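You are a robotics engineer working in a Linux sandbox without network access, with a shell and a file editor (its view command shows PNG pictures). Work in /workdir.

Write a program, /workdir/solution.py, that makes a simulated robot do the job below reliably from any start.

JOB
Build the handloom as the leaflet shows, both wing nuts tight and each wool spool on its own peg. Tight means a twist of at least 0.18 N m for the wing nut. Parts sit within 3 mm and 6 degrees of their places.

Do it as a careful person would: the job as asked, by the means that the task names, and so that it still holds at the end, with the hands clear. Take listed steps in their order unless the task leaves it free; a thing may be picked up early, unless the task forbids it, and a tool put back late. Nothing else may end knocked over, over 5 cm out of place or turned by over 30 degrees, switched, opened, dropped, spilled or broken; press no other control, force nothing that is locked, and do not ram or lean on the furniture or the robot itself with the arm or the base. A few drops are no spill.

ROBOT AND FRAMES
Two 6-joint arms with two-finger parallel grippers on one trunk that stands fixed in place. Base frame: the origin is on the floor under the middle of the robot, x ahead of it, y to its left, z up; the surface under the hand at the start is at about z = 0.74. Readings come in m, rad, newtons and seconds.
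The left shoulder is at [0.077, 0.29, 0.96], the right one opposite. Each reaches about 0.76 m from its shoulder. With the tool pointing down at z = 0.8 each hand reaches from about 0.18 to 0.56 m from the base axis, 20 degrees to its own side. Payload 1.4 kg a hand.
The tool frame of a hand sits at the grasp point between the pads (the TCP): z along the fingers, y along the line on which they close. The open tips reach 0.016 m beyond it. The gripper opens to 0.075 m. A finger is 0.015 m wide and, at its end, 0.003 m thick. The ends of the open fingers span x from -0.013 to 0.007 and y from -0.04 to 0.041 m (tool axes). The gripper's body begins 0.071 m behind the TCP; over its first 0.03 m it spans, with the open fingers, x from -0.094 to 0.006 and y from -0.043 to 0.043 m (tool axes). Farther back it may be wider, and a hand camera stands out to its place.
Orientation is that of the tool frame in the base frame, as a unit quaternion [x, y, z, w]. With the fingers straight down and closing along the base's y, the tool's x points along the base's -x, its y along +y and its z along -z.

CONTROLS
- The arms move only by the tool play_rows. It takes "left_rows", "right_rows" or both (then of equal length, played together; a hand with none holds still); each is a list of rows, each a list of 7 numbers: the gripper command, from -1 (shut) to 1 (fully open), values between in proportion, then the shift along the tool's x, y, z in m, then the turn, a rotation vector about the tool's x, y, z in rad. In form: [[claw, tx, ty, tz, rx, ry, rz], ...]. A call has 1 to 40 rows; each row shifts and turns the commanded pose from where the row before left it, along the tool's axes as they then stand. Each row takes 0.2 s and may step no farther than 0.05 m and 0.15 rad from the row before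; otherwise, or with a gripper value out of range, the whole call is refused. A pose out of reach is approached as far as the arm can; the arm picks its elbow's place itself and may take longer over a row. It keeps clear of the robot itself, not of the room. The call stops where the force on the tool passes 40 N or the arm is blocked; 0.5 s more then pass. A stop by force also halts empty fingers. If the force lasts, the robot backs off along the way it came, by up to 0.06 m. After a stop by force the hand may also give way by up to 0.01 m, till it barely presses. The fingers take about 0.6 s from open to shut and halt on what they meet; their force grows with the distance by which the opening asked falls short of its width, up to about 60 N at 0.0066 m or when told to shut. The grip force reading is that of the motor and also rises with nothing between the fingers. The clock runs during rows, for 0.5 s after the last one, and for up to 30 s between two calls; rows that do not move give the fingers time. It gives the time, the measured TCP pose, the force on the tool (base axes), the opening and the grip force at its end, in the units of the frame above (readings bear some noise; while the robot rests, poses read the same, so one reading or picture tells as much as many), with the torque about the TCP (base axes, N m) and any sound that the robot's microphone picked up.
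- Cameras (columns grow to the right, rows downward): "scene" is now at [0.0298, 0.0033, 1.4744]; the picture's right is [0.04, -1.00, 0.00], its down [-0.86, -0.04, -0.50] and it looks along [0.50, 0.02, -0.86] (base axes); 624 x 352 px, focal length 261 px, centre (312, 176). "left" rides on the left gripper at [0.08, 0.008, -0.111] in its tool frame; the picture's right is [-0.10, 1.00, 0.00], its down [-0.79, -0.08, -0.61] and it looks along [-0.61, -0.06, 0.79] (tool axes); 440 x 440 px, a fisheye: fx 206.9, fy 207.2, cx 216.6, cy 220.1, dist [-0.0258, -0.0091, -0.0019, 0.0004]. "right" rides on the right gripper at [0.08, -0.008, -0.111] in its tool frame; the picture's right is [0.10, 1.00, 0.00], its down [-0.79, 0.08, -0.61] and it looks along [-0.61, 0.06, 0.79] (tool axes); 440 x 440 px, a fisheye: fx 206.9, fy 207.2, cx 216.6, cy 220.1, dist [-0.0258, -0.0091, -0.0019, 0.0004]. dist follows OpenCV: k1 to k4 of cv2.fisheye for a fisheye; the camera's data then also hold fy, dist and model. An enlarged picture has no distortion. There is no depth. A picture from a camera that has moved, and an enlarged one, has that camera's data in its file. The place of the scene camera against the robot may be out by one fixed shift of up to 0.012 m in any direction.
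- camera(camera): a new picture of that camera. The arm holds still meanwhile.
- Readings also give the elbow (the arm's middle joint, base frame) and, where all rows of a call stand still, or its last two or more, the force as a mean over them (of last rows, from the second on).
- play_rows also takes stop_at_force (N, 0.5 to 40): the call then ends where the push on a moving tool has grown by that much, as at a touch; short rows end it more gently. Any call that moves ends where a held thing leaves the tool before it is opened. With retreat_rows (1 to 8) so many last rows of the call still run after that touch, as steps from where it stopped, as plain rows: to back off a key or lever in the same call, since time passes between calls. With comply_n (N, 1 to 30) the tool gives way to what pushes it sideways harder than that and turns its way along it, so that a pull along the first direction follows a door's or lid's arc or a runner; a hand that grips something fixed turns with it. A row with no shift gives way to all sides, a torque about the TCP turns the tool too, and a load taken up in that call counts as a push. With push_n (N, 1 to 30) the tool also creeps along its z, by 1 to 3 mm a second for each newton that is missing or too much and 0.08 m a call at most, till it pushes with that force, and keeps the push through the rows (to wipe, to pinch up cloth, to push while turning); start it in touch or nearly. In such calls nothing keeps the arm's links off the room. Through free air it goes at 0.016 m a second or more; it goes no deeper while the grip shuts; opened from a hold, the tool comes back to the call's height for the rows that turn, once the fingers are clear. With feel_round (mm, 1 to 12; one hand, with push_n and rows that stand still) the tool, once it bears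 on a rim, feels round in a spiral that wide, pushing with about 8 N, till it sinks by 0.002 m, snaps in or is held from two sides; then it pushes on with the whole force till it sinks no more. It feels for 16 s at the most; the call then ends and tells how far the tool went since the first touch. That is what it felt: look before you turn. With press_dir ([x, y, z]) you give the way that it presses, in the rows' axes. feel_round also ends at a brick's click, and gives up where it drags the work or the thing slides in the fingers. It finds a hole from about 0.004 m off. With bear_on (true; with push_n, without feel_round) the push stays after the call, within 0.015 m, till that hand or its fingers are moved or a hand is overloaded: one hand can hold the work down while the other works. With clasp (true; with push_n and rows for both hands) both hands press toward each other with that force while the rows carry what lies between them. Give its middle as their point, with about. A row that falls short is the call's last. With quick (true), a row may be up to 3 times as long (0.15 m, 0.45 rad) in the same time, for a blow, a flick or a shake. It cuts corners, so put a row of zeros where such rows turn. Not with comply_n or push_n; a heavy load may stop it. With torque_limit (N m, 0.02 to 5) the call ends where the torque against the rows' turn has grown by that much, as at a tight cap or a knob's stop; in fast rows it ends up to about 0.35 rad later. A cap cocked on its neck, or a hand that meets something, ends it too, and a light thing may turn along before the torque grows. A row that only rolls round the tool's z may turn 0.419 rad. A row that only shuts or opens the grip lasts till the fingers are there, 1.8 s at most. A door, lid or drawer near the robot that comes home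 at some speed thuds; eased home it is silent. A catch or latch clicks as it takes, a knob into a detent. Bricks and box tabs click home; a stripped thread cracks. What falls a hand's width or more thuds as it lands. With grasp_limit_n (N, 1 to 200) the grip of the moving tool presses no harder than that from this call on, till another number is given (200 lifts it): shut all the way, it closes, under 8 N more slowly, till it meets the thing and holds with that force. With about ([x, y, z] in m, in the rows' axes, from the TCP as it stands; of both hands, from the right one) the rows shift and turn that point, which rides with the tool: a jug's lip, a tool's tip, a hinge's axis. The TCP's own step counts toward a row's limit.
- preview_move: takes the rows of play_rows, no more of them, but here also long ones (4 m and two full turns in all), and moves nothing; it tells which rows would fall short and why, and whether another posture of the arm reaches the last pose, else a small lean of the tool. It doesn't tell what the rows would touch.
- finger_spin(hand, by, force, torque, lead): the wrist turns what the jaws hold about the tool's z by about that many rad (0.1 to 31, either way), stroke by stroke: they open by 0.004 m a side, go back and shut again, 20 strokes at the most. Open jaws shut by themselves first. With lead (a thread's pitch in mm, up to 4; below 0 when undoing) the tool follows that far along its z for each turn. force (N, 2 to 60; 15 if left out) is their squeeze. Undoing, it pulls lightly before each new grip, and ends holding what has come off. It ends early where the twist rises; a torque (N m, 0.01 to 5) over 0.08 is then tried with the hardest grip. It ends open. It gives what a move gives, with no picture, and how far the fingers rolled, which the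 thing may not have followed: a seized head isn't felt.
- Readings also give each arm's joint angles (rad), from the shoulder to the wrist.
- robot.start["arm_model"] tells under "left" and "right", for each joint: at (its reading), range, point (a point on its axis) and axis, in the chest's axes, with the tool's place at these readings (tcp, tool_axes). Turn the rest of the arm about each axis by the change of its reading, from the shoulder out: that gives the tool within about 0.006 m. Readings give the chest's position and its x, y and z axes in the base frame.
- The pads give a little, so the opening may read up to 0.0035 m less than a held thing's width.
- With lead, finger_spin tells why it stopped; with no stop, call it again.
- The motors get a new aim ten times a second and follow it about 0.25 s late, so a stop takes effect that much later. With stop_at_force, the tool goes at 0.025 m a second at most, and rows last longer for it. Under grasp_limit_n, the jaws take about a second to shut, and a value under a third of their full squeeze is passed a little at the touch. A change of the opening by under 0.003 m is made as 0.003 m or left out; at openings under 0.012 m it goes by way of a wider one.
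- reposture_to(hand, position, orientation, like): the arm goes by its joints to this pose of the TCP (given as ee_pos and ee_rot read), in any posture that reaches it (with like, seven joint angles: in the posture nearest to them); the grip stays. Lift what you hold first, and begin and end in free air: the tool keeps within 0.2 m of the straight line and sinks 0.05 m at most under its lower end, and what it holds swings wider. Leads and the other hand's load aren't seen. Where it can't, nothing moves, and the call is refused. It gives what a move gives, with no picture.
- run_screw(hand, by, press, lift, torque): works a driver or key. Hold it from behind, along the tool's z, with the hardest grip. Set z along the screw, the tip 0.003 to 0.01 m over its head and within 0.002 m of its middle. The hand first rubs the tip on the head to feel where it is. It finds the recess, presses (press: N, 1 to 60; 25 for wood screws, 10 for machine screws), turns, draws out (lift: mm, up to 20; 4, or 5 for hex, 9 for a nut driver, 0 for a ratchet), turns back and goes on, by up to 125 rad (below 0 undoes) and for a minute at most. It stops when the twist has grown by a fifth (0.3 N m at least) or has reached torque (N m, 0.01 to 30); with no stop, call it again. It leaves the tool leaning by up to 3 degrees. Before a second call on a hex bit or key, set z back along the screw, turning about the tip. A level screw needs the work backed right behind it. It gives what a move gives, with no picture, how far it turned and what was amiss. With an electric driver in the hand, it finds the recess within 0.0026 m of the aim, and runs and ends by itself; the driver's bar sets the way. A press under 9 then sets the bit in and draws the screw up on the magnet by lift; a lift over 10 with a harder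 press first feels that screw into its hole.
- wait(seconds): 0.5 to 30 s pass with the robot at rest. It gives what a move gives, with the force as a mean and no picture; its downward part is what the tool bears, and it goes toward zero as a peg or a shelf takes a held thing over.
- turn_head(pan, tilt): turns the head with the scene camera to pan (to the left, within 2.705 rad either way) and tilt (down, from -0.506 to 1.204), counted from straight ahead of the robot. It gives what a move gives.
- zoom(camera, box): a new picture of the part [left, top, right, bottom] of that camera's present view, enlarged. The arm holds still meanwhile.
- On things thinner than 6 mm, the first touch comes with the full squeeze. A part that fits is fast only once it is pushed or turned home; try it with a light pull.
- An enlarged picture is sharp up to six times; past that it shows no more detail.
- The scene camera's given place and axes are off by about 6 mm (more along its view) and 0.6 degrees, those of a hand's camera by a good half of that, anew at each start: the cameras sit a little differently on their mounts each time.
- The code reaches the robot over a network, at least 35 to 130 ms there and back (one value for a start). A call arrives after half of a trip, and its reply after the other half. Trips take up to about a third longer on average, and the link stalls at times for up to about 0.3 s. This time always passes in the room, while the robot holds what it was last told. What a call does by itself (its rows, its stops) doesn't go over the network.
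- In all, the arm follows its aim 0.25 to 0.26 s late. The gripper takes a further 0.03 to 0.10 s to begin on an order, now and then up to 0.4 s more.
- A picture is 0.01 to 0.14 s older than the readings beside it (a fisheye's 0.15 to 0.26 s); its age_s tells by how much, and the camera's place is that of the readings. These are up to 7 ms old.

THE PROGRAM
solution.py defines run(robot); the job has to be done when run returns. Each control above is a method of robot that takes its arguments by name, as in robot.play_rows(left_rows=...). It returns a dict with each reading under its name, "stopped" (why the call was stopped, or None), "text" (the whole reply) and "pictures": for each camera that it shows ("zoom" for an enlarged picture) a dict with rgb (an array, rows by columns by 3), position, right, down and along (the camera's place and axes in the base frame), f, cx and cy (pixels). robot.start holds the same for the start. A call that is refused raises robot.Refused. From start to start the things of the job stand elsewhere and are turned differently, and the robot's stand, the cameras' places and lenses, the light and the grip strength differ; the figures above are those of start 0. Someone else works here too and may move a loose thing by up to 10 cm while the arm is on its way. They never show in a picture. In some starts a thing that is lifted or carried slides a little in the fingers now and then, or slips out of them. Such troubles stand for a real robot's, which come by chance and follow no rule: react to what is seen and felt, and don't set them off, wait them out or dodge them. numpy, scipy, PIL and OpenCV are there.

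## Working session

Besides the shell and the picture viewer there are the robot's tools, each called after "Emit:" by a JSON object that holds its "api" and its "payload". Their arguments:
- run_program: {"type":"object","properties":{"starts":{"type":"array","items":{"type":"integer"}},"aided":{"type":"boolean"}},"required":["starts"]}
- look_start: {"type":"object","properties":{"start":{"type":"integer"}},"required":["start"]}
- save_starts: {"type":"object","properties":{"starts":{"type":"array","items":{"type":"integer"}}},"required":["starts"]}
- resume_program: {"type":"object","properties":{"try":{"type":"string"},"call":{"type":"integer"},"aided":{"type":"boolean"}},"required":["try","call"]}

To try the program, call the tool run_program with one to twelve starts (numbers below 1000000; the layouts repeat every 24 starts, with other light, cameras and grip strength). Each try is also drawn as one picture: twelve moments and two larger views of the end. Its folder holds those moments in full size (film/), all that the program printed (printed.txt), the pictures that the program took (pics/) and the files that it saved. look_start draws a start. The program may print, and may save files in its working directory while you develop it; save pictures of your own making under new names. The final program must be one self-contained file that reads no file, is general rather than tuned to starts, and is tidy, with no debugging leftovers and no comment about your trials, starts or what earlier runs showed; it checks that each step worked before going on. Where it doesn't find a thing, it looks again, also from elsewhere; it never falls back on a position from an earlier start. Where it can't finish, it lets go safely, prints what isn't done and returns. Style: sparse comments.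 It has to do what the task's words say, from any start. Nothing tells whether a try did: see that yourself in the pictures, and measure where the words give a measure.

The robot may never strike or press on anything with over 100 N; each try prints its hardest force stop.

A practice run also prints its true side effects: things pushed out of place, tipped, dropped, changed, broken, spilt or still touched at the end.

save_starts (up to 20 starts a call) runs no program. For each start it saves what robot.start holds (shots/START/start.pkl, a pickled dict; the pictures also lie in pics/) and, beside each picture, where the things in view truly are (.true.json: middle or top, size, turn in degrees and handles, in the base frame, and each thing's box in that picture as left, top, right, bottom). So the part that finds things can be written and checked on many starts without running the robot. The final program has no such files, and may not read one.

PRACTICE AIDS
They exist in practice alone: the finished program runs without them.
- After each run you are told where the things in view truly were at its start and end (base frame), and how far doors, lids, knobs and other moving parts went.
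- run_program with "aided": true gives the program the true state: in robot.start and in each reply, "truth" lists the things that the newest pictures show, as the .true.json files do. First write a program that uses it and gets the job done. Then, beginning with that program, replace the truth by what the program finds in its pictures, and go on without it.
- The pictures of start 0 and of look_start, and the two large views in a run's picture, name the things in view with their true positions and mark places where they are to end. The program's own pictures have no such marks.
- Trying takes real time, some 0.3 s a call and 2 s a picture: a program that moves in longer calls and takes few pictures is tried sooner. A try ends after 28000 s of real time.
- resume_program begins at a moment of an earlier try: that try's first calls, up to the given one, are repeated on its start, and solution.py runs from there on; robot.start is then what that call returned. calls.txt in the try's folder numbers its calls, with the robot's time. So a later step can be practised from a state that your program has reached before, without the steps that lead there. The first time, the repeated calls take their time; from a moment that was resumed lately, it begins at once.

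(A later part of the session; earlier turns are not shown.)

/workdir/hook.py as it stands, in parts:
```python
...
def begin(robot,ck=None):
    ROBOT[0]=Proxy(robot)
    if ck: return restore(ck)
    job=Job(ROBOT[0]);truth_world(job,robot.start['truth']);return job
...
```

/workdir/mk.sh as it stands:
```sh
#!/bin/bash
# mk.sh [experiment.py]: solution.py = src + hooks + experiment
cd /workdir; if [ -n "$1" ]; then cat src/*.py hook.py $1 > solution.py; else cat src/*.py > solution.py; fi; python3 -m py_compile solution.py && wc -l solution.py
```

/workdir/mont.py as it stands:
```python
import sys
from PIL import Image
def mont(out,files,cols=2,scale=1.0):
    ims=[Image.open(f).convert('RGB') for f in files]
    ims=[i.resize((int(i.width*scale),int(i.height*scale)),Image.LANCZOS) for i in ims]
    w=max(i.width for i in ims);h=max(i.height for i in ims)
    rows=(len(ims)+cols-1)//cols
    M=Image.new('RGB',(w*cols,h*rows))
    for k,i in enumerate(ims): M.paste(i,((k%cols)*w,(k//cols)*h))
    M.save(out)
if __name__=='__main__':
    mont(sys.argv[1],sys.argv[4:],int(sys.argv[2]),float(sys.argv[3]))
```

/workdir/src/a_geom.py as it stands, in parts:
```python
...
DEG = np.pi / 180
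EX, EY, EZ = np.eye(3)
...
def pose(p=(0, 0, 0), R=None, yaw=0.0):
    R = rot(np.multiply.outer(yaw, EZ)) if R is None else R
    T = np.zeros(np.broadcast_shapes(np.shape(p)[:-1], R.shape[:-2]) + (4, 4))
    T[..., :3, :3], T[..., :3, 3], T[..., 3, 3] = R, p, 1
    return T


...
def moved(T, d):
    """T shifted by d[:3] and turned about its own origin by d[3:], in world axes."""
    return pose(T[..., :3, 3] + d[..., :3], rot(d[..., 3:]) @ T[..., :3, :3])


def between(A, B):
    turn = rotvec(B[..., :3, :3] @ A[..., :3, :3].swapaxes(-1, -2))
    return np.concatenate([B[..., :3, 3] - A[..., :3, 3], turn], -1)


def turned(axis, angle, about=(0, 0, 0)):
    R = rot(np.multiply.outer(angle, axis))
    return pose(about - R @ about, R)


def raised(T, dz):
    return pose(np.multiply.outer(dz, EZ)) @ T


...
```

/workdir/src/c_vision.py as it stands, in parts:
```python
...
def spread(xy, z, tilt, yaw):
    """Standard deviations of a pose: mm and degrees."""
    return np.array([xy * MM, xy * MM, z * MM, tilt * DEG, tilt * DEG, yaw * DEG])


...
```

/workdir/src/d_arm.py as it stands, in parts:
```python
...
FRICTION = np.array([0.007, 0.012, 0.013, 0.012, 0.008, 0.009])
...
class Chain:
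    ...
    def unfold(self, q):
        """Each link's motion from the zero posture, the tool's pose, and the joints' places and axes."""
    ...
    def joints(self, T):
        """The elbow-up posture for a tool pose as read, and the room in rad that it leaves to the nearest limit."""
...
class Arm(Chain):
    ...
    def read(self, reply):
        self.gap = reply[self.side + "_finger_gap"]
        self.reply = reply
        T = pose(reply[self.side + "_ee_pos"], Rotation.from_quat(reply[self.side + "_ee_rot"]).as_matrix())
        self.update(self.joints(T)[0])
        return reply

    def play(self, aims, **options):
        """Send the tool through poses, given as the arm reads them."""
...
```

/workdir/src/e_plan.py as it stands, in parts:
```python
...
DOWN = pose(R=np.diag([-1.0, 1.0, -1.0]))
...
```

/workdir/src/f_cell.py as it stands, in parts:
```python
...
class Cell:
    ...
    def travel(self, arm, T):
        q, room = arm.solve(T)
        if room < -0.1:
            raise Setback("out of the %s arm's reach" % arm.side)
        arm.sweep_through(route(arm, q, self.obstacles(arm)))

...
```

```bash
cd /workdir; cut -c1-230 runs/015_start0/log.txt
```

```text
10 look l agree 0.92 tool [-1.2  1.2 -2.5 -0.6  1.1  0.4]   1.3s
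12 look l agree 0.89 tool [-0.4  2.4  1.5  0.7  0.   0.3]   1.1s
14 look l agree 0.91 tool [ 2.1 -4.2 -1.3 -0.4  0.1 -0.4]   1.1s
15 mount [-2.28 -1.84  9.01  0.37 -5.04 -0.73]
23 look r agree 0.91 tool [-2.6 -0.8 -2.6 -0.5  2.8 -0.7]   1.4s
25 look r agree 0.92 tool [-2.2 -5.4  2.  -0.4  0.2 -0.1]   1.1s
27 look r agree 0.90 tool [ 1.7  2.6 -0.3  0.   0.1  0.4]   1.0s
28 mount [-2.84 -1.59  3.84 -3.42 -5.42  0.33]
28 CHECKPOINT toured
28 plan right loom post [  0.   0. 150.] [ 500.      0.   -866.03] 0 0
32 look r agree 0.84 tool [ 3.1 -1.7  0.9  0.3 -0.6  0.2] loom post 191/0.84 d[ 0.3  0.3 -0.   0.2 -0.  -1. ]  1.4s
33   glide r miss [-1.1  1.   0.3  0.  -0.1 -0. ] F [-1.9, -0.3, -1.0] gap 27.0
35 look r agree 0.84 tool [ 0.4  1.6 -0.4  0.   0.3  0.2] loom post 177/0.81 d[-0.5 -1.  -0.  -0.2 -0.1  0.8]  1.2s
36   glide r miss [ 0.7 -1.5 -2.2 -0.2  0.3  0.1] F [0.6, 0.3, -0.8] gap 27.0
38 look r agree 0.87 tool [ 0.   0.6 -0.3  0.   0.1  0.1] loom post 178/0.85 d[ 0.8  0.1 -0.  -0.1 -0.1 -0.9]  1.2s
39   glide r miss [-0.4  0.7 -1.6  0.   0.3 -0.2] F [5.1, 2.3, 0.1] gap 27.0
41 look r agree 0.85 tool [ 0.2 -1.   0.1 -0.   0.  -0.2] loom post 180/0.79 d[-0.1 -0.1  0.   0.1  0.1  1. ]  1.1s
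42   glide r miss [ 2.3  0.2  3.   0.2 -0.5  0.1] F [3.1, 1.3, -1.0] gap 27.0
44 look r agree 0.84 tool [-0.2  1.   0.  -0.   0.1  0.1] loom post 165/0.80 d[-0.1  0.2 -0.   0.2  0.2  1.2]  1.2s
45   glide r miss [-0.5 -0.5 -2.  -0.1  0.2  0.1] F [2.9, 0.0, 0.7] gap 27.0
47 look r agree 0.85 tool [ 0.2 -1.3  0.1 -0.  -0.  -0.2] loom post 215/0.74 d[ 0.6 -0.3 -0.1 -0.4  0.  -1.7]  1.1s
48   glide r miss [ 0.3  0.9  1.5  0.1  0.1 -0.1] F [-0.8, -1.6, -1.0] gap 27.0
50 look r agree 0.85 tool [ 0.1 -0.3  0.4  0.  -0.   0. ] loom post 153/0.78 d[-0.6 -0.  -0.1  0.3  0.   0.7]  1.1s
51   glide r miss [-1.6 -1.  -3.1 -0.1  0.2 -0.1] F [0.4, 0.0, -0.4] gap 27.0
53 look r agree 0.84 tool [-0.1  1.3 -0.3  0.   0.1  0.2] loom post 169/0.80 d[ 0.2  0.5 -0.1  0.2  0.2  1.6]  1.1s
55   glide r miss [-2.6 -1.1 -1.7 -0.1  0.6 -0.1] F [4.4, 1.5, 1.5] gap 14.9
58 look r agree 0.88 tool [-0.6  1.4 -0.7  0.1 -0.2 -0. ] base 236/0.92 d[0.2 0.6 0.  0.  0.  0.1] | loom post 257/0.80 d[-0.6 -0.4  1.6  0.2  0.1 -0.8] est-true [ 0.03 -1.06  0.9 ] tilt 0.5/0 1.8s
59   glide r miss [ 0.4 -0.6  0.6 -0.1 -0.  -0.1] F [2.0, 2.5, 0.4] gap 14.9
61 look r agree 0.88 tool [-0.5  0.6 -0.4 -0.1  0.   0.1] base 219/0.97 d[-0.1  0.2  0.   0.   0.  -0. ] | loom post 260/0.74 d[-0.8 -1.5  1.8 -0.3  0.1 -0.7] est-true [0.24 0.31 1.11] tilt 0.5/0 1.3s
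62   glide r miss [-0.1 -0.5 -1.7 -0.3 -0.2 -0.2] F [0.2, 1.9, -1.3] gap 14.9
64 look r agree 0.90 tool [-0.9  0.8  0.4  0.  -0.   0.1] base 218/0.97 d[ 0.1 -0.   0.   0.   0.   0. ] | loom post 258/0.81 d[-0.8 -1.7  2.3 -0.4  0.1 -0.8] est-true [-0.25 -0.12  1.46] tilt 0.4/0 1.2s
65   glide r miss [ 0.1 -0.3  0.3 -0.   0.1  0. ] F [-0.9, -0.1, -0.6] gap 14.9
67 look r agree 0.88 tool [ 0.2 -0.2  0.  -0.  -0.  -0. ] base 222/0.98 d[-0.1 -0.1  0.   0.   0.   0. ] | loom post 260/0.76 d[ 0.1 -2.9  1.7 -0.5  0.1 -0.8] est-true [-0.49  0.45  0.99] tilt 0.1/1 1.3s
68   glide r miss [-0.4 -0.6 -1.3 -0.3 -0.3 -0. ] F [-0.1, -0.2, -0.4] gap 14.9
70 look r agree 0.89 tool [-0.1  0.1 -0.2 -0.  -0.   0. ] base 218/0.97 d[ 0.  0.  0.  0.  0. -0.] | loom post 256/0.78 d[-0.4 -2.1  1.9 -0.4  0.1 -0.8] est-true [-0.12  0.24  0.68] tilt 0.2/1 1.3s
71   glide r miss [-1.  -0.5  0.2  0.2  0.3  0.1] F [1.9, 1.6, 0.8] gap 14.9
73 look r agree 0.90 tool [ 0.4 -0.4  0.   0.   0.  -0.1] base 252/0.98 d[-0.1  0.   0.   0.   0.  -0. ] | loom post 255/0.78 d[ 0.2 -2.2  2.4  0.4  0.1 -1.1] est-true [ 0.3  -0.61  1.8 ] tilt 1.2/1 1.3s
74   glide r miss [-0.9  1.1  0.6 -0.1  0.   0.1] F [4.3, 4.2, 1.7] gap 14.9
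76 look r agree 0.88 tool [-0.1  0.3 -0.1  0.   0.   0. ] base 249/0.98 d[-0. -0.  0.  0.  0.  0.] | loom post 258/0.73 d[-0.1 -1.1  1.1  0.  -0.  -1.4] est-true [0.07 0.45 0.33] tilt 0.2/0 1.5s
77   glide r miss [-0.1 -1.3  0.5 -0.2  0.3  0.1] F [-1.4, -1.4, -0.5] gap 14.9
79 look r agree 0.90 tool [ 0.1 -0.2  0.4  0.  -0.  -0. ] base 217/0.99 d[ 0.1 -0.   0.   0.   0.   0. ] | loom post 258/0.79 d[ 0.3 -2.8  2.2 -0.6 -0.1 -1. ] est-true [-0.15  0.06  0.66] tilt 0.7/1 1.3s
80   glide r miss [ 0.5 -0.3 -2.1 -0.2 -0.1 -0.2] F [-1.0, -0.5, 0.3] gap 14.9
82 look r agree 0.87 tool [-0.2  0.4 -0.1 -0.   0.   0.1] base 216/0.97 d[-0. -0.  0.  0.  0. -0.] | loom post 258/0.72 d[-0.7 -2.5  1.9 -0.5 -0.1 -0.5] est-true [0.01 0.1  1.25] tilt 0.1/1 1.6s
83   glide r miss [ 0.5 -0.6  1.   0.   0.1 -0.2] F [-2.0, -1.0, -2.0] gap 14.9
85 look r agree 0.88 tool [ 0.2 -0.1 -0.3 -0.   0.  -0. ] base 213/0.98 d[0.1 0.  0.  0.  0.  0. ] | loom post 239/0.77 d[ 0.1 -3.2  2.2 -0.6 -0.  -1. ] est-true [-0.21 -0.14  1.26] tilt 0.3/1 1.2s
85 gate 20.0 15.790605203083064
86   glide r miss [-0.3 -0.8  5.5  0.3 -0.2 -0.7] F [-0.9, -1.6, -0.2] gap 14.9
88 look r agree 0.90 tool [ 0.2 -0.7  0.5  0.1  0.  -0.1] base 226/0.97 d[0.1 0.2 0.  0.  0.  0. ] | loom post 233/0.75 d[ 0.1 -3.9  2.7 -0.7  0.2 -1.5] est-true [0.61 0.45 1.29] tilt 0.5/1 1.4s
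88 down [ 0.21 -1.76  3.76]
90   glide r miss [ 0.5  2.  -2.8  0.4  0.1 -0.1] F [4.3, 3.5, 0.9] gap 28.8
92 look r agree 0.88 tool [-0.1  1.  -0.9 -0.1 -0.   0.1] base 224/0.93 d[ 0.1 -0.2  0.  -0.  -0.  -0.1] | loom post 334/0.86 d[ 0.1 -0.1  0.3 -0.5 -0.2 -2.7]  1.3s
93 CHECKPOINT left post
93 plan right loom post [  0.   0. 150.] [ 342.02    0.   -939.69] 0 0
97 look r agree 0.89 tool [-0.5 -1.4  1.2 -0.  -0.2 -0.1] loom post 332/0.78 d[ 0.4  0.6  0.   0.1  0.1 -3. ]  1.2s
98   glide r miss [ 2.4  2.  -0.4  0.7 -0.4 -0. ] F [-1.9, -1.1, -1.4] gap 28.8
100 look r agree 0.88 tool [-0.3  0.7 -0.2  0.   0.   0.1] loom post 320/0.78 d[-0.7 -1.4  0.1 -0.2  0.3 -3.9]  1.1s
101   glide r miss [ 0.9  1.1  0.1  0.2 -0.1 -0. ] F [-1.4, 0.0, -1.4] gap 28.8
103 look r agree 0.84 tool [ 0.2 -0.5 -0.2 -0.1 -0.  -0.1] loom post 321/0.65 d[-0.3 -0.7  0.  -0.2  0.2 -3.3]  1.1s
104   glide r miss [-0.4  0.5 -1.   0.1  0.1  0.2] F [-2.0, -0.6, -1.8] gap 28.8
106 look r agree 0.84 tool [-0.2  0.5  0.2 -0.  -0.   0.1] loom post 314/0.70 d[0.1 1.  0.1 0.3 0.2 6.4]  1.4s
107   glide r miss [ 0.8  1.8 -0.3  0.1 -0.   0.1] F [0.2, 1.1, -0.4] gap 28.8
109 look r agree 0.87 tool [-0.1  0.4  0.   0.   0.   0.1] loom post 334/0.75 d[-0.1 -0.7  0.  -0.3  0.1 -4.3]  1.2s
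110   glide r miss [-0.2 -0.5  1.   0.1 -0.3 -0.4] F [-0.7, 0.0, -0.6] gap 28.8
112 look r agree 0.85 tool [-0.1 -0.3  0.2 -0.  -0.  -0. ] loom post 316/0.69 d[-0.3  0.8  0.   0.2  0.1  3.9]  1.2s
113   glide r miss [-0.1 -0.3  0.  -0.   0.   0. ] F [-2.1, -0.3, -0.7] gap 28.8
115 look r agree 0.89 tool [-0.1 -0.  -0.1 -0.   0.  -0. ] loom post 334/0.80 d[ 0.4 -0.6 -0.  -0.3 -0.1 -3.3]  1.3s
117   glide r miss [-1.2 -1.  -4.9 -0.3  1.1  0.2] F [2.5, 0.8, -0.6] gap 14.7
120 look r agree 0.88 tool [ 0.5 -1.4  0.  -0.  -0.  -0.2] base 273/0.97 d[-0.5 -0.7  0.   0.   0.   0.1] | loom post 248/0.67 d[ 0.4  1.9 -0.9  1.8  0.1 -0.6] est-true [-0.93  0.44 -0.57] tilt 2.1/3 1.3s
121   glide r miss [-0.2 -0.5 -2.3 -0.2  0.3 -0. ] F [-0.4, 0.3, -1.0] gap 14.7
123 look r agree 0.87 tool [-0.1  0.6 -0.3  0.1  0.1  0.1] base 231/0.98 d[-0.1 -0.1  0.  -0.   0.   0.1] | loom post 259/0.65 d[-0.1  3.1 -0.9  1.3  0.   0.1] est-true [-0.27  1.07 -0.55] tilt 0.6/1 1.3s
124   glide r miss [-1.9 -0.6 -0.2 -0.   0.3 -0.2] F [0.3, 0.4, -0.7] gap 14.7
126 look r agree 0.86 tool [-0.3  0.7 -0.3  0.   0.1  0.2] base 250/0.98 d[ 0.1  0.   0.  -0.   0.  -0. ] | loom post 260/0.61 d[-0.7  3.4 -0.8  1.5  0.1  0. ] est-true [-0.44  0.57 -0.79] tilt 0.7/1 1.2s
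127   glide r miss [-0.2 -0.8  0.7 -0.1  0.   0.2] F [2.3, 1.1, -0.3] gap 14.7
129 look r agree 0.86 tool [-0.1 -0.4 -0.   0.   0.  -0. ] base 232/0.98 d[-0.1 -0.   0.  -0.   0.   0. ] | loom post 260/0.63 d[-0.1  2.1  0.   1.4  0.  -0.1] est-true [ 0.02  0.51 -0.12] tilt 0.2/1 1.4s
130   glide r miss [ 0.4 -0.6  1.2  0.  -0.1 -0.1] F [-1.0, -0.1, -0.5] gap 14.7
132 look r agree 0.85 tool [-0.1  0.3  0.1  0.  -0.   0.1] base 230/0.98 d[-0. -0.  0. -0.  0. -0.] | loom post 265/0.57 d[-0.4  1.4  0.5  1.   0.  -0.2] est-true [-0.42 -0.38 -0.34] tilt 0.2/1 1.2s
133   glide r miss [ 1.3 -0.5 -0.2 -0.1  0.   0. ] F [-0.8, 0.3, -0.3] gap 14.7
135 look r agree 0.85 tool [-0.   0.1  0.1 -0.  -0.   0. ] base 232/0.96 d[-0. -0.  0.  0.  0. -0.] | loom post 263/0.58 d[ 0.2  0.4  0.7  0.9 -0.  -0.4] est-true [-0.2  -1.15 -0.  ] tilt 0.2/2 1.2s
136   glide r miss [-1.4 -0.3 -0.3 -0.1  0.3  0. ] F [-2.8, -1.5, -1.7] gap 14.7
138 look r agree 0.86 tool [ 0.5 -1.2  0.2 -0.  -0.1 -0.2] base 250/0.97 d[-0.1  0.1  0.  -0.   0.   0. ] | loom post 253/0.62 d[ 0.9  1.4  0.5  1.4 -0.1 -0.4] est-true [-0.74  0.42  0.37] tilt 0.8/2 1.4s
139   glide r miss [ 0.6  1.1 -0.  -0.1 -0.2  0.3] F [0.9, 1.2, -1.1] gap 14.7
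141 look r agree 0.86 tool [-0.3  1.3 -0.2  0.1  0.1  0.2] base 239/0.97 d[ 0.1 -0.   0.   0.   0.  -0. ] | loom post 269/0.64 d[-0.4  0.6 -0.1  0.6  0.1 -0.5] est-true [-0.27 -1.41 -0.53] tilt 0.8/1 1.6s
142   glide r miss [ 0.   0.4 -1.2  0.2 -0.  -0.1] F [3.6, 1.7, 0.6] gap 14.7
144 look r agree 0.86 tool [ 0.  -0.4 -0.1 -0.1  0.  -0. ] base 241/0.99 d[-0.   0.1  0.   0.   0.   0. ] | loom post 263/0.62 d[ 0.1 -1.7 -0.4 -0.1 -0.1 -0.5] est-true [-0.67 -0.78 -0.89] tilt 0.1/2 1.7s
145   glide r miss [-0.9  0.1  5.6  0.3 -0.3 -0.3] F [-0.2, 0.1, 2.0] gap 14.7
147 look r agree 0.85 tool [-0.1  0.3  0.6  0.1 -0.   0. ] base 260/0.98 d[ 0.1 -0.   0.   0.   0.  -0. ] | loom post 259/0.58 d[-0.  -0.4  0.   0.1 -0.1 -0.5] est-true [-0.28 -0.66 -1.07] tilt 0.7/3 1.9s
147 gate 20.0 21.070189532954586
148   glide r miss [-1.4 -1.8  1.3 -0.2  0.2  0.1] F [-0.3, -0.3, -1.1] gap 14.7
150 look r agree 0.86 tool [ 0.1  0.1 -0.4 -0.1  0.   0. ] base 255/0.96 d[-0.  0.  0. -0.  0. -0.] | loom post 255/0.60 d[ 0.1  0.2 -0.7  0.6 -0.1 -0.5] est-true [-0.13 -0.17 -0.2 ] tilt 0.6/2 1.5s
151   glide r miss [ 0.6 -0.5 -0.5  0.  -0.2 -0.2] F [1.6, 1.2, 0.1] gap 14.7
153 look r agree 0.86 tool [-0.  -0.3 -0.1 -0.   0.  -0. ] base 252/0.96 d[-0.1  0.   0.   0.   0.   0. ] | loom post 260/0.61 d[-0.2 -0.2  0.4  0.8  0.  -0.4] est-true [ 0.06 -0.6   0.05] tilt 0.5/2 1.5s
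154   glide r miss [-1.2 -0.2 -0.1 -0.  -0.  -0.1] F [-0.1, 0.2, -0.2] gap 14.7
156 look r agree 0.86 tool [ 0.1 -0.3  0.1  0.  -0.  -0.1] base 259/0.96 d[-0. -0.  0.  0.  0.  0.] | loom post 265/0.60 d[-0.1 -0.6  0.7  0.5  0.1 -0.4] est-true [-0.69 -0.79  0.95] tilt 0.4/2 1.4s
157   glide r miss [ 0.6 -0.3 -0.7  0.1  0.2  0.1] F [0.3, 0.9, -1.2] gap 14.7
159 look r agree 0.87 tool [-0.1  0.4  0.1  0.   0.   0.1] base 262/0.98 d[-0.  0.  0.  0.  0.  0.] | loom post 263/0.64 d[-0.3 -0.8 -0.3 -0.1 -0.1 -0.4] est-true [-0.57 -0.65 -0.72] tilt 0.5/2 1.6s
160   glide r miss [-0.9  0.3 -0.8  0.1  0.1 -0.1] F [0.4, 1.1, -1.0] gap 14.7
162 look r agree 0.86 tool [ 0.   0.4 -0.3 -0.   0.   0.1] base 284/0.96 d[ 0.1  0.1  0.  -0.   0.  -0.1] | loom post 257/0.61 d[-0.2 -0.3 -1.   0.  -0.1 -0.5] est-true [ 0.12 -0.08 -1.56] tilt 0.7/3 1.4s
163   glide r miss [-0.2 -0.7  0.9 -0.1 -0.1 -0.1] F [-0.9, -0.8, -2.6] gap 14.7
165 look r agree 0.86 tool [ 0.  -0.6  0.3 -0.  -0.  -0.1] base 261/0.95 d[-0.1 -0.1  0.   0.   0.   0. ] | loom post 257/0.63 d[ 0.3 -1.  -0.8 -0.1 -0.2 -0.6] est-true [-0.41 -0.28 -1.12] tilt 0.2/2 1.4s
166   glide r miss [ 1.  -0.1  0.3  0.3 -0.2  0.2] F [-1.2, 0.2, -1.2] gap 14.7
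168 look r agree 0.87 tool [-0.2  0.6 -0.2  0.   0.1  0.1] base 282/0.97 d[ 0.1  0.   0.   0.   0.  -0. ] | loom post 257/0.64 d[-0.1 -0.1 -0.2  0.2 -0.  -0.5] est-true [-0.44 -0.87 -0.12] tilt 0.8/3 1.3s
169   glide r miss [ 0.9  0.6  0.9 -0.1 -0.  -0.1] F [0.6, 0.5, 0.3] gap 14.7
171 look r agree 0.87 tool [ 0.2 -0.7  0.2 -0.  -0.1 -0.1] base 284/0.97 d[-0. -0.  0.  0.  0. -0.] | loom post 257/0.63 d[ 0.5 -1.  -0.8  0.  -0.2 -0.7] est-true [-0.25 -0.56 -0.82] tilt 0.3/2 1.4s
172   glide r miss [-0.9  0.4  5.7  0.4 -0.3  0. ] F [0.1, 0.8, 2.1] gap 14.7
174 look r agree 0.88 tool [ 0.1  0.2  0.3  0.1 -0.   0. ] base 286/0.97 d[ 0.  0.  0.  0.  0. -0.] | loom post 257/0.65 d[ 0.4 -0.4 -0.3  0.2 -0.2 -0.6] est-true [-0.89 -0.46 -0.86] tilt 0.8/3 1.4s
174 gate 20.0 21.233240816363907
175   glide r miss [-0.7  0.2  0.9 -0.  -0.1 -0.1] F [1.4, 0.6, 0.4] gap 14.7
177 look r agree 0.86 tool [ 0.2 -0.7 -0.2 -0.1  0.  -0.1] base 285/0.96 d[-0.1  0.   0.   0.   0.   0. ] | loom post 258/0.62 d[-0.1 -2.  -1.1 -0.4 -0.  -0.7] est-true [-0.16 -0.42 -0.91] tilt 0.5/3 1.3s
178   glide r miss [-0.4 -0.4 -0.6 -0.1 -0.   0.4] F [1.3, 1.0, -0.5] gap 14.7
180 look r agree 0.86 tool [ 0.1 -0.3  0.1  0.  -0.  -0. ] base 292/0.96 d[-0.1  0.   0.  -0.   0.   0. ] | loom post 259/0.61 d[-0.1 -0.5 -1.  -0.  -0.1 -0.5] est-true [-1.06 -0.18 -0.9 ] tilt 0.6/3 1.2s
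181   glide r miss [ 1.7  0.7 -1.3  0.1  0.1 -0. ] F [-1.0, 0.1, -1.2] gap 14.7
183 look r agree 0.88 tool [-0.1  0.5 -0.2  0.   0.   0.1] base 294/0.98 d[ 0.1 -0.1  0.   0.   0.  -0. ] | loom post 257/0.63 d[-0.3  0.1 -0.8  0.2 -0.  -0.7] est-true [-0.25 -0.1  -1.06] tilt 0.9/3 1.3s
184   glide r miss [ 0.1  0.8 -0.2 -0.   0.  -0.3] F [0.5, -0.7, -1.4] gap 14.7
186 look r agree 0.87 tool [ 0.1  0.1 -0.2 -0.   0.   0. ] base 292/0.97 d[0. 0. 0. 0. 0. 0.] | loom post 257/0.62 d[ 0.3 -0.9 -0.5 -0.1 -0.1 -0.4] est-true [-0.27 -0.35 -1.27] tilt 0.5/2 1.3s
187   glide r miss [-0.5 -0.7 -0.4 -0.   0.1  0.2] F [-1.2, -0.9, -0.9] gap 14.7
189 look r agree 0.87 tool [ 0.1 -0.1 -0.1 -0.  -0.  -0. ] base 277/0.98 d[-0. -0.  0.  0.  0.  0.] | loom post 258/0.63 d[ 0.3 -0.8 -0.6 -0.1 -0.2 -0.7] est-true [ 0.02  0.14 -1.35] tilt 0.6/3 1.2s
190   glide r miss [-1.6 -0.9  1.4 -0.1  0.2 -0.1] F [-1.1, -0.8, -1.1] gap 14.7
192 look r agree 0.86 tool [-0.3 -0.1  0.5  0.1  0.   0. ] base 293/0.96 d[-0. -0.  0.  0.  0.  0.] | loom post 258/0.56 d[-0.1 -0.4 -0.8  0.1 -0.1 -0.4] est-true [-0.44 -0.18 -1.66] tilt 0.8/3 1.3s
193   glide r miss [ 0.2 -0.2  1.4  0.1 -0.3 -0.1] F [1.1, 1.1, 0.5] gap 14.7
195 look r agree 0.88 tool [ 0.1 -0.  -0.1 -0.  -0.   0. ] base 289/0.97 d[ 0.   0.1  0.   0.   0.  -0.1] | loom post 257/0.67 d[-0.3 -0.8 -0.6  0.1 -0.  -0.5] est-true [-0.08 -0.9  -0.17] tilt 0.6/3 1.3s
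196   glide r miss [-1.  -0.1 -1.2 -0.2  0.  -0. ] F [1.7, 0.3, -0.7] gap 14.7
198 look r agree 0.87 tool [ 0.1 -0.  -0.1 -0.   0.  -0. ] base 277/0.96 d[-0.1 -0.1  0.   0.   0.   0.1] | loom post 257/0.63 d[ 0.3 -0.9 -0.3  0.1 -0.1 -0.4] est-true [-0.2  -0.6  -0.25] tilt 0.5/2 1.6s
199   glide r miss [-0.7 -0.2  5.9  0.2 -0.2 -0.1] F [1.2, -1.0, 2.4] gap 14.7
201 look r agree 0.86 tool [ 0.1 -0.3  0.5  0.1 -0.  -0.1] base 280/0.96 d[-0.   0.1  0.   0.   0.  -0. ] | loom post 258/0.58 d[ 0.3 -0.9 -0.5 -0.1 -0.1 -0.6] est-true [-0.81 -0.17 -1.26] tilt 0.3/3 1.7s
201 gate 20.0 20.799779177210098
202   glide r miss [-0.2 -0.   0.8  0.1 -0.1  0.3] F [1.2, 0.1, 1.1] gap 14.7
204 look r agree 0.87 tool [-0.3  0.7 -0.4 -0.   0.1  0.2] base 297/0.96 d[ 0.1  0.   0.   0.   0.  -0. ] | loom post 257/0.61 d[-0.6  0.2 -1.1  0.2  0.  -0.4] est-true [-0.04 -0.73 -0.61] tilt 1.0/3 1.3s
205   glide r miss [-0.7 -0.9 -1.9 -0.   0.  -0.3] F [-0.6, -0.5, -0.3] gap 14.7
207 look r agree 0.87 tool [ 0.1 -0.4  0.1 -0.  -0.  -0.1] base 276/0.97 d[-0. -0.  0.  0.  0.  0.] | loom post 255/0.60 d[ 0.3  0.  -0.5  0.5 -0.1 -0.4] est-true [ 0.14 -0.1  -0.89] tilt 0.9/3 1.3s
208   glide r miss [ 0.8  0.5  0.8  0.1 -0.1  0. ] F [1.2, 0.4, -0.5] gap 14.7
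210 look r agree 0.87 tool [ 0.2  0.3 -0.2 -0.  -0.   0. ] base 294/0.96 d[-0.1  0.   0.   0.   0.   0. ] | loom post 264/0.62 d[-0.1 -0.3 -0.7  0.1 -0.1 -0.6] est-true [-0.6  -0.61 -0.43] tilt 0.4/2 1.2s
211   glide r miss [0.9 0.4 1.  0.1 0.  0.1] F [-1.7, -1.1, -1.6] gap 14.7
213 look r agree 0.88 tool [-0.1 -0.   0.1  0.   0.  -0. ] base 295/0.93 d[ 0.1 -0.1  0.   0.   0.   0. ] | loom post 257/0.66 d[ 0.1 -0.9 -0.4  0.1 -0.1 -0.6] est-true [-0.5  -0.13 -0.89] tilt 0.7/3 1.5s
214   glide r miss [-0.5 -0.2 -1.2 -0.1  0.2 -0.1] F [0.9, 0.4, -1.5] gap 14.7
216 look r agree 0.86 tool [-0.  -0.3 -0.  -0.   0.  -0.1] base 279/0.95 d[-0.1  0.1  0.  -0.   0.  -0. ] | loom post 257/0.59 d[-0.3 -0.7 -1.   0.  -0.  -0.4] est-true [-0.12 -0.38 -0.73] tilt 0.8/3 1.3s
217   glide r miss [-0.   0.6 -0.2 -0.  -0.3  0.3] F [-0.8, -0.8, -1.0] gap 14.7
219 look r agree 0.87 tool [ 0.1  0.   0.   0.  -0.   0. ] base 295/0.93 d[-0.  0.  0. -0.  0. -0.] | loom post 258/0.63 d[-0.  -0.2 -0.6  0.1 -0.1 -0.6] est-true [-0.08 -0.34 -1.14] tilt 0.5/3 1.3s
220   glide r miss [-1.1 -1.3 -0.8  0.   0.4 -0.4] F [-0.3, -0.9, -0.6] gap 14.7
222 look r agree 0.87 tool [-0.2  0.3 -0.1  0.   0.   0.1] base 288/0.96 d[ 0.1 -0.1  0.   0.   0.   0. ] | loom post 257/0.64 d[-0.3 -0.2 -0.8 -0.  -0.  -0.4] est-true [-0.17 -0.92 -1.  ] tilt 1.1/3 1.4s
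223   glide r miss [0.5 0.1 0.3 0.  0.1 0. ] F [0.7, 0.5, -1.3] gap 14.7
225 look r agree 0.87 tool [-0.   0.3 -0.1 -0.   0.   0. ] base 297/0.95 d[-0.1  0.1  0.   0.   0.   0. ] | loom post 257/0.62 d[ 0.  -0.2 -0.7  0.1 -0.1 -0.6] est-true [ 0.06 -0.89 -0.8 ] tilt 0.8/3 1.3s
226   glide r miss [-0.4 -0.1  5.5  0.4 -0.6 -0.3] F [0.3, 1.0, 1.4] gap 14.7
228 look r agree 0.87 tool [-0.  -0.2  0.5  0.1 -0.  -0.1] base 294/0.97 d[ 0.1 -0.   0.   0.   0.  -0.1] | loom post 255/0.61 d[ 0.3 -0.8 -0.4  0.1 -0.1 -0.8] est-true [ 0.2  -0.13 -1.21] tilt 0.7/3 2.1s
228 gate 20.0 20.810710270625865
229   glide r miss [-1.3  0.6 -0.8  0.  -0.   0.2] F [2.3, 0.5, 0.3] gap 14.7
231 look r agree 0.86 tool [ 0.3 -0.6 -0.4 -0.1 -0.  -0.1] base 283/0.96 d[-0.1  0.1  0.   0.   0.   0. ] | loom post 258/0.61 d[ 0.3 -1.7 -1.3 -0.3 -0.1 -0.6] est-true [-0.33 -0.13 -0.45] tilt 0.6/3 1.2s
232   glide r miss [ 0.2 -0.4  1.5  0.1 -0.3  0. ] F [0.6, 0.9, 0.5] gap 14.7
234 look r agree 0.87 tool [-0.3  0.8  0.1  0.1  0.   0.2] base 302/0.95 d[ 0.1 -0.1  0.   0.   0.   0. ] | loom post 260/0.64 d[-0.7 -0.5  1.   0.2  0.1 -0.4] est-true [-0.24 -0.8   0.35] tilt 0.9/3 1.3s
235   glide r miss [-0.7 -0.1 -0.1 -0.2 -0.1  0. ] F [-0.1, -0.4, -0.4] gap 14.7
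237 look r agree 0.86 tool [ 0.  -0.2 -0.1 -0.   0.  -0.1] base 282/0.95 d[-0. -0.  0.  0.  0.  0.] | loom post 257/0.62 d[ 0.3 -1.1 -0.3  0.  -0.1 -0.6] est-true [-0.64 -0.21 -0.43] tilt 0.5/2 1.3s
238   glide r miss [ 0.1 -0.3  0.9  0.2  0.2 -0.2] F [-0.1, -0.9, -0.6] gap 14.7
240 look r agree 0.87 tool [-0.3  0.5  0.1  0.   0.   0.1] base 304/0.96 d[ 0.  0.  0.  0.  0. -0.] | loom post 257/0.61 d[-0.3 -0.2 -0.8 -0.  -0.1 -0.3] est-true [ 0.32 -0.71 -0.56] tilt 1.0/3 1.3s
241   glide r miss [ 2.   1.2 -0.1  0.1 -0.2  0.2] F [1.8, 0.1, 0.4] gap 14.7
243 look r agree 0.88 tool [ 0.3 -0.6  0.1 -0.  -0.1 -0.1] base 306/0.97 d[ 0.   0.1  0.  -0.   0.  -0.1] | loom post 257/0.63 d[ 0.6 -1.1 -0.2  0.1 -0.1 -0.8] est-true [-0.53 -0.6  -0.62] tilt 0.7/3 1.4s
244   glide r miss [ 0.  -0.5 -0.3 -0.1  0.1 -0. ] F [1.3, 1.2, 0.2] gap 14.7
246 look r agree 0.87 tool [-0.   0.1 -0.2 -0.   0.   0. ] base 288/0.97 d[-0. -0.  0.  0. -0.  0.] | loom post 258/0.64 d[-0.2 -0.7 -0.8 -0.2 -0.1 -0.5] est-true [-0.52 -0.29 -0.82] tilt 0.7/3 1.5s
247   glide r miss [-0.8  0.2 -1.4  0.1  0.1 -0.1] F [-1.6, -1.5, -0.8] gap 14.7
249 look r agree 0.86 tool [ 0.1 -0.   0.1 -0.  -0.  -0. ] base 307/0.95 d[-0.1 -0.   0.   0.  -0.   0.1] | loom post 257/0.60 d[-0.1 -0.4 -1.   0.  -0.1 -0.6] est-true [-0.34 -0.51 -0.8 ] tilt 0.9/3 1.3s
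250   glide r miss [-0.2  0.3 -0.  -0.1 -0.1  0.2] F [-1.5, -0.1, -0.7] gap 14.7
252 look r agree 0.88 tool [ 0.  -0.2  0.3  0.  -0.  -0. ] base 300/0.97 d[-0.2 -0.   0.   0.  -0.   0.1] | loom post 259/0.63 d[ 0.  -0.7 -0.6  0.1 -0.1 -0.6] est-true [-0.34 -0.33 -0.74] tilt 0.6/3 2.4s
253   glide r miss [ 1.3  0.5  6.6  0.1 -0.5 -0.2] F [-3.2, -0.6, 0.2] gap 14.7
255 look r agree 0.88 tool [-0.3  1.  -0.   0.1  0.   0.2] base 305/0.97 d[ 0.3  0.   0.   0.   0.  -0.1] | loom post 257/0.63 d[-0.2  0.7 -0.4  0.3 -0.  -0.6] est-true [-0.55 -0.6  -0.37] tilt 0.7/3 1.5s
255 gate 20.0 21.58454181769953
256   glide r miss [-0.1 -0.9  0.2  0.1  0.1 -0.2] F [-2.5, -1.1, -2.5] gap 14.7
258 look r agree 0.87 tool [ 0.1 -0.7 -0.1 -0.1 -0.  -0.1] base 287/0.97 d[-0.1 -0.   0.   0.   0.   0.1] | loom post 258/0.64 d[ 0.8 -1.1 -0.7  0.2 -0.2 -0.6] est-true [ 0.16 -0.58 -0.14] tilt 0.7/3 1.9s
259   glide r miss [ 0.5  0.4  0.7  0.2 -0.2  0.1] F [-0.3, 0.4, -0.5] gap 14.7
261 look r agree 0.88 tool [-0.2  0.4 -0.1  0.   0.   0. ] base 304/0.98 d[0.1 0.  0.  0.  0.  0. ] | loom post 263/0.65 d[-0.2 -0.3 -0.2  0.1 -0.  -0.6] est-true [ 0.34 -0.42 -0.12] tilt 0.6/3 1.4s
262   glide r miss [-0.1 -0.5 -1.  -0.2  0.3 -0.1] F [-2.0, -0.8, -2.3] gap 14.7
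264 look r agree 0.88 tool [ 0.3 -0.1 -0.  -0.  -0.  -0. ] base 286/0.97 d[-0. -0.  0.  0.  0. -0.] | loom post 259/0.65 d[ 0.1 -0.4 -0.6  0.3 -0.1 -0.6] est-true [-0.31 -0.97 -0.44] tilt 0.9/3 1.3s
265   glide r miss [-0.3  0.8  1.2 -0.2 -0.2  0.2] F [-0.1, -1.3, -0.8] gap 14.7
267 look r agree 0.87 tool [ 0.3 -0.8  0.2 -0.  -0.  -0.2] base 284/0.97 d[ 0.  0.  0.  0.  0. -0.] | loom post 260/0.61 d[ 0.6 -2.1 -0.7 -0.1 -0.1 -1.2] est-true [-0.88 -0.73 -0.19] tilt 0.5/2 1.8s
268   glide r miss [-1.5  0.2 -0.4  0.1  0.1  0.2] F [-0.1, 0.1, -0.9] gap 14.7
270 look r agree 0.87 tool [ 0.   0.2 -0.1  0.   0.   0.1] base 311/0.96 d[-0.1 -0.   0.   0.  -0.   0.1] | loom post 257/0.61 d[ 0.1 -0.5 -1.  -0.1 -0.1 -0.4] est-true [-0.77 -0.33 -1.05] tilt 0.9/3 1.8s
271   glide r miss [ 0.2 -0.1  1.1 -0.  -0.  -0.3] F [0.3, -0.1, -1.1] gap 14.7
273 look r agree 0.87 tool [-0.  -0.2 -0.  -0.   0.  -0. ] base 306/0.98 d[-0.  0.  0. -0.  0.  0.] | loom post 258/0.61 d[-0.1 -0.6 -0.7  0.1  0.  -0.5] est-true [ 0.03 -0.82 -0.7 ] tilt 0.9/3 1.5s
274   glide r miss [ 0.7  0.   1.   0.1 -0.2  0.2] F [-2.0, -1.2, -1.8] gap 14.7
276 look r agree 0.88 tool [0.  0.3 0.1 0.  0.  0. ] base 304/0.97 d[-0.  -0.1  0.   0.   0.   0. ] | loom post 257/0.65 d[ 0.3 -0.2 -0.5  0.1 -0.1 -0.7] est-true [-0.05 -0.84 -0.86] tilt 0.7/3 1.5s
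277   glide r miss [ 0.6 -0.5 -0.7  0.1  0.1 -0. ] F [0.6, -0.3, -0.6] gap 14.7
279 look r agree 0.88 tool [ 0.1 -0.5  0.1 -0.  -0.  -0. ] base 283/0.97 d[ 0.   0.1  0.   0.   0.  -0.1] | loom post 259/0.64 d[ 0.2 -1.1 -0.5 -0.1 -0.1 -0.7] est-true [-0.57 -0.09 -0.5 ] tilt 0.8/3 1.5s
280   glide r miss [-0.1  0.4  5.8  0.1 -0.3 -0.3] F [0.0, 0.0, 2.8] gap 14.7
282 look r agree 0.87 tool [-0.2  0.2  0.3  0.  -0.   0.1] base 306/0.97 d[ 0. -0.  0.  0.  0.  0.] | loom post 257/0.61 d[ 0.   0.2 -0.6  0.  -0.1 -0.4] est-true [ 0.07  0.28 -1.29] tilt 0.7/3 1.9s
282 gate 20.0 20.65888742623678
282 Traceback (most recent call last):
  File "solution.py", line 1199, in run
    try: f(robot)
         ~^^^^^^^
  File "solution.py", line 1215, in run
    job.fill(slot);checkpoint(job,slot.name)
    ~~~~~~~~^^^^^^
  File "solution.py", line 1084, in fill
    self.put(arm, slot, place, way_out)
    ~~~~~~~~^^^^^^^^^^^^^^^^^^^^^^^^^^^
  File "solution.py", line 1064, in put
    raise Setback("the %s does not go on" % part.name)
<run_path>.Setback: the loom post does not go on
```

```bash
cd /workdir; ./py mont.py v/a.png 1 1 runs/015_start0/o/0144.jpg runs/015_start0/o/0115.jpg
```

```text
(no output)
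```

View /workdir/v/a.png

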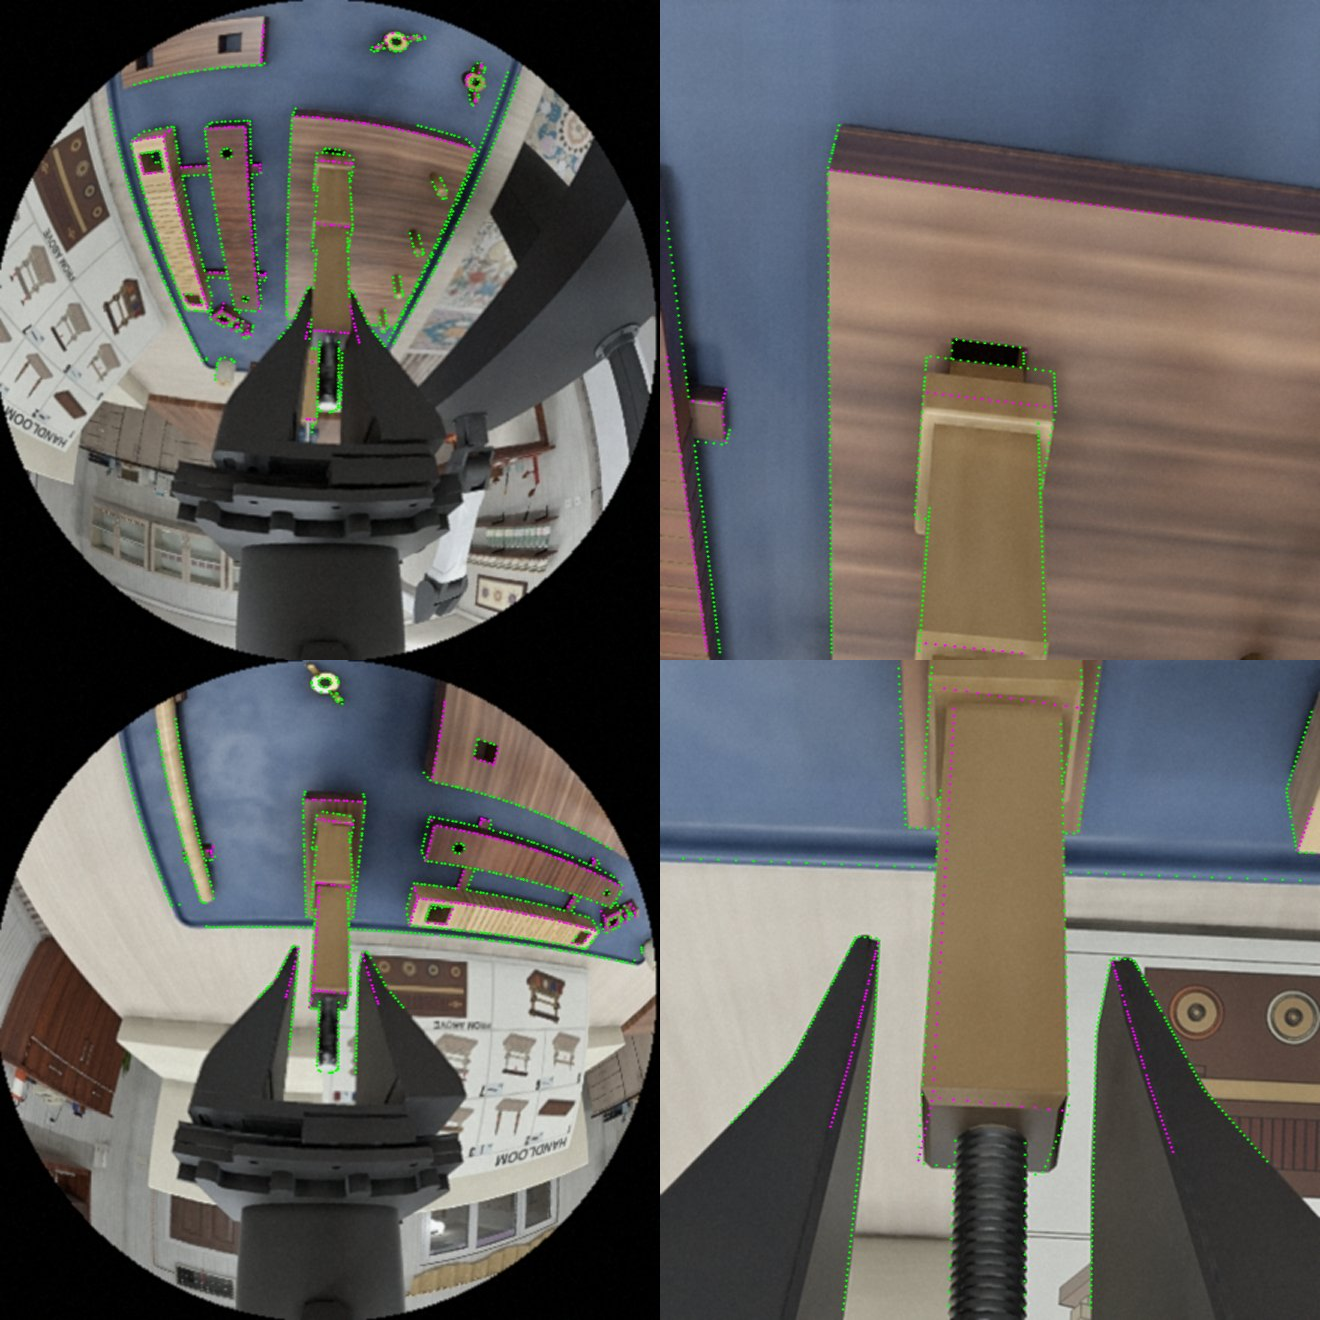

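```bash
cd /workdir; cat > x/e2.py <<'EOF'
def creep(self,path,learn=True):
    q=self.q;lead=self.joints(self.aim)[0]-q;cmds=[];q0=q;way=np.zeros(6)
    for k,p in enumerate(path):
        step=p-q;go=abs(step)>3e-4
        way=np.where(go,np.sign(step),way)
        lead=np.where(go,np.where(step>0,self.lag[1],self.lag[0]),lead)
        if k==0: cmds.append(q+lead)
        cmds.append(p+lead);q=p
    self.play(list(self.unfold(np.array(cmds+cmds[-1:]*EXTRA[0]))[1]))
    if learn:
        lag=cmds[-1]-self.q;stuck=abs(self.q-q0)<3e-4
        for j in np.flatnonzero(way): self.lag[int(way[j]>0),j]=lag[j]+way[j]*stuck[j]*1e-3
EXTRA=[1]
def park0(job):
    for arm in job.arms:
        arm.read(job.robot.reposture_to(hand=arm.side,position=[0.12,0.6*arm.out,1.0],orientation=[-arm.out*np.sin(0.6),np.cos(0.6),0,0]))
        arm.aim=pose((0.12,0.6*arm.out,1.0),yaw=1.2*arm.out)@DOWN
@guarded
def run(robot):
    job=begin(robot);park0(job);arm=job.arms[1];rng=np.random.default_rng(1);out=[]
    arm.lag=np.outer([-0.8,0.8],FRICTION)
    for p,yaw,lean in (((0.37,-0.09,0.93),90,20),((0.45,0.0,0.9),30,40),((0.3,-0.3,0.85),0,0)):
        T=pose(p,yaw=yaw*DEG)@turned(EY,-lean*DEG)@DOWN
        job.travel(arm,T);q0=arm.q
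        # hysteresis loop
        c0=arm.joints(arm.aim)[0]
        for s in np.r_[np.arange(0,2,.25),np.arange(2,-2,-.25),np.arange(-2,2.01,.25)]:
            arm.play([arm.unfold(c0+s*FRICTION)[1]]*2);out.append(('loop',s,c0+s*FRICTION,arm.q,arm.reply['right_joint angles']))
        for trial in range(10):
            G=moved(T,rng.normal(0,1,6)*spread(2,2,0.4,0.4));g=arm.joints(G)[0]
            for it in range(4):
                creep(arm,[g]);out.append(('creep',it,g,arm.q,between(G,arm.unfold(arm.q)[1]),arm.lag.copy()))
            if trial%2:
                for k in range(1,4):
                    H=raised(G,-0.003*k);g=arm.joints(H)[0];creep(arm,list(np.linspace(arm.q,g,4)[1:]));out.append(('down',k,g,arm.q,between(H,arm.unfold(arm.q)[1]),arm.lag.copy()))
    pickle.dump(out,open('out.pkl','wb'))
EOF
./mk.sh x/e2.py
```

```text
1238 solution.py
```

Emit:
{"api": "run_program", "payload": {"starts": [0], "aided": true}}

```text
start 0: the program ran to its end; ended at 351 s after 293 calls; force stops 0; side effects: none; picture: runs/016_start0/film.png
truly, at the start (base frame, m): loom post middle [0.454, -0.19, 0.846], turned -90.0 degrees; forked bracket middle [0.488, 0.186, 0.756], turned -136.0 degrees; loom post middle [0.526, -0.19, 0.846], turned -90.0 degrees; forked bracket middle [0.446, 0.342, 0.756], turned 96.0 degrees; thick lower beam middle [0.528, 0.01, 0.765], turned -90.0 degrees; heddle rod middle [0.405, -0.309, 0.761], turned 0.0 degrees; dark top beam middle [0.458, 0.01, 0.762], turned -90.0 degrees; red wool spool middle [0.417, 0.285, 0.771], turned -95.0 degrees; blue wool spool middle [0.287, 0.35, 0.771], turned 112.0 degrees; cream wool spool middle [0.527, 0.345, 0.771], turned -80.0 degrees; orange wool spool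 middle [0.316, 0.278, 0.771], turned 155.0 degrees; wing nut middle [0.269, -0.184, 0.756], turned 97.0 degrees; wing nut middle [0.337, -0.199, 0.756], turned -147.0 degrees; loom base middle [0.33, 0.01, 0.774], turned -90.0 degrees; blue tray middle [0.405, 0.01, 0.753], turned -90.0 degrees; loom leaflet middle [0.71, 0.019, 0.873], turned -91.0 degrees
truly, at the end (base frame, m): loom post middle [0.454, -0.19, 0.846], turned -90.0 degrees; forked bracket middle [0.488, 0.186, 0.756], turned -136.0 degrees; loom post middle [0.526, -0.19, 0.846], turned -90.0 degrees; forked bracket middle [0.446, 0.342, 0.756], turned 96.0 degrees; thick lower beam middle [0.528, 0.01, 0.765], turned -90.0 degrees; heddle rod middle [0.405, -0.309, 0.761], turned 0.0 degrees; dark top beam middle [0.458, 0.01, 0.762], turned -90.0 degrees; red wool spool middle [0.417, 0.285, 0.771], turned -95.0 degrees; blue wool spool middle [0.287, 0.35, 0.771], turned 112.0 degrees; cream wool spool middle [0.527, 0.345, 0.771], turned -80.0 degrees; orange wool spool middle [0.316, 0.278, 0.771], turned 155.0 degrees; wing nut middle [0.269, -0.184, 0.756], turned 97.0 degrees; wing nut middle [0.337, -0.199, 0.756], turned -147.0 degrees; loom base middle [0.33, 0.01, 0.774], turned -90.0 degrees; blue tray middle [0.405, 0.01, 0.753], turned -90.0 degrees
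```

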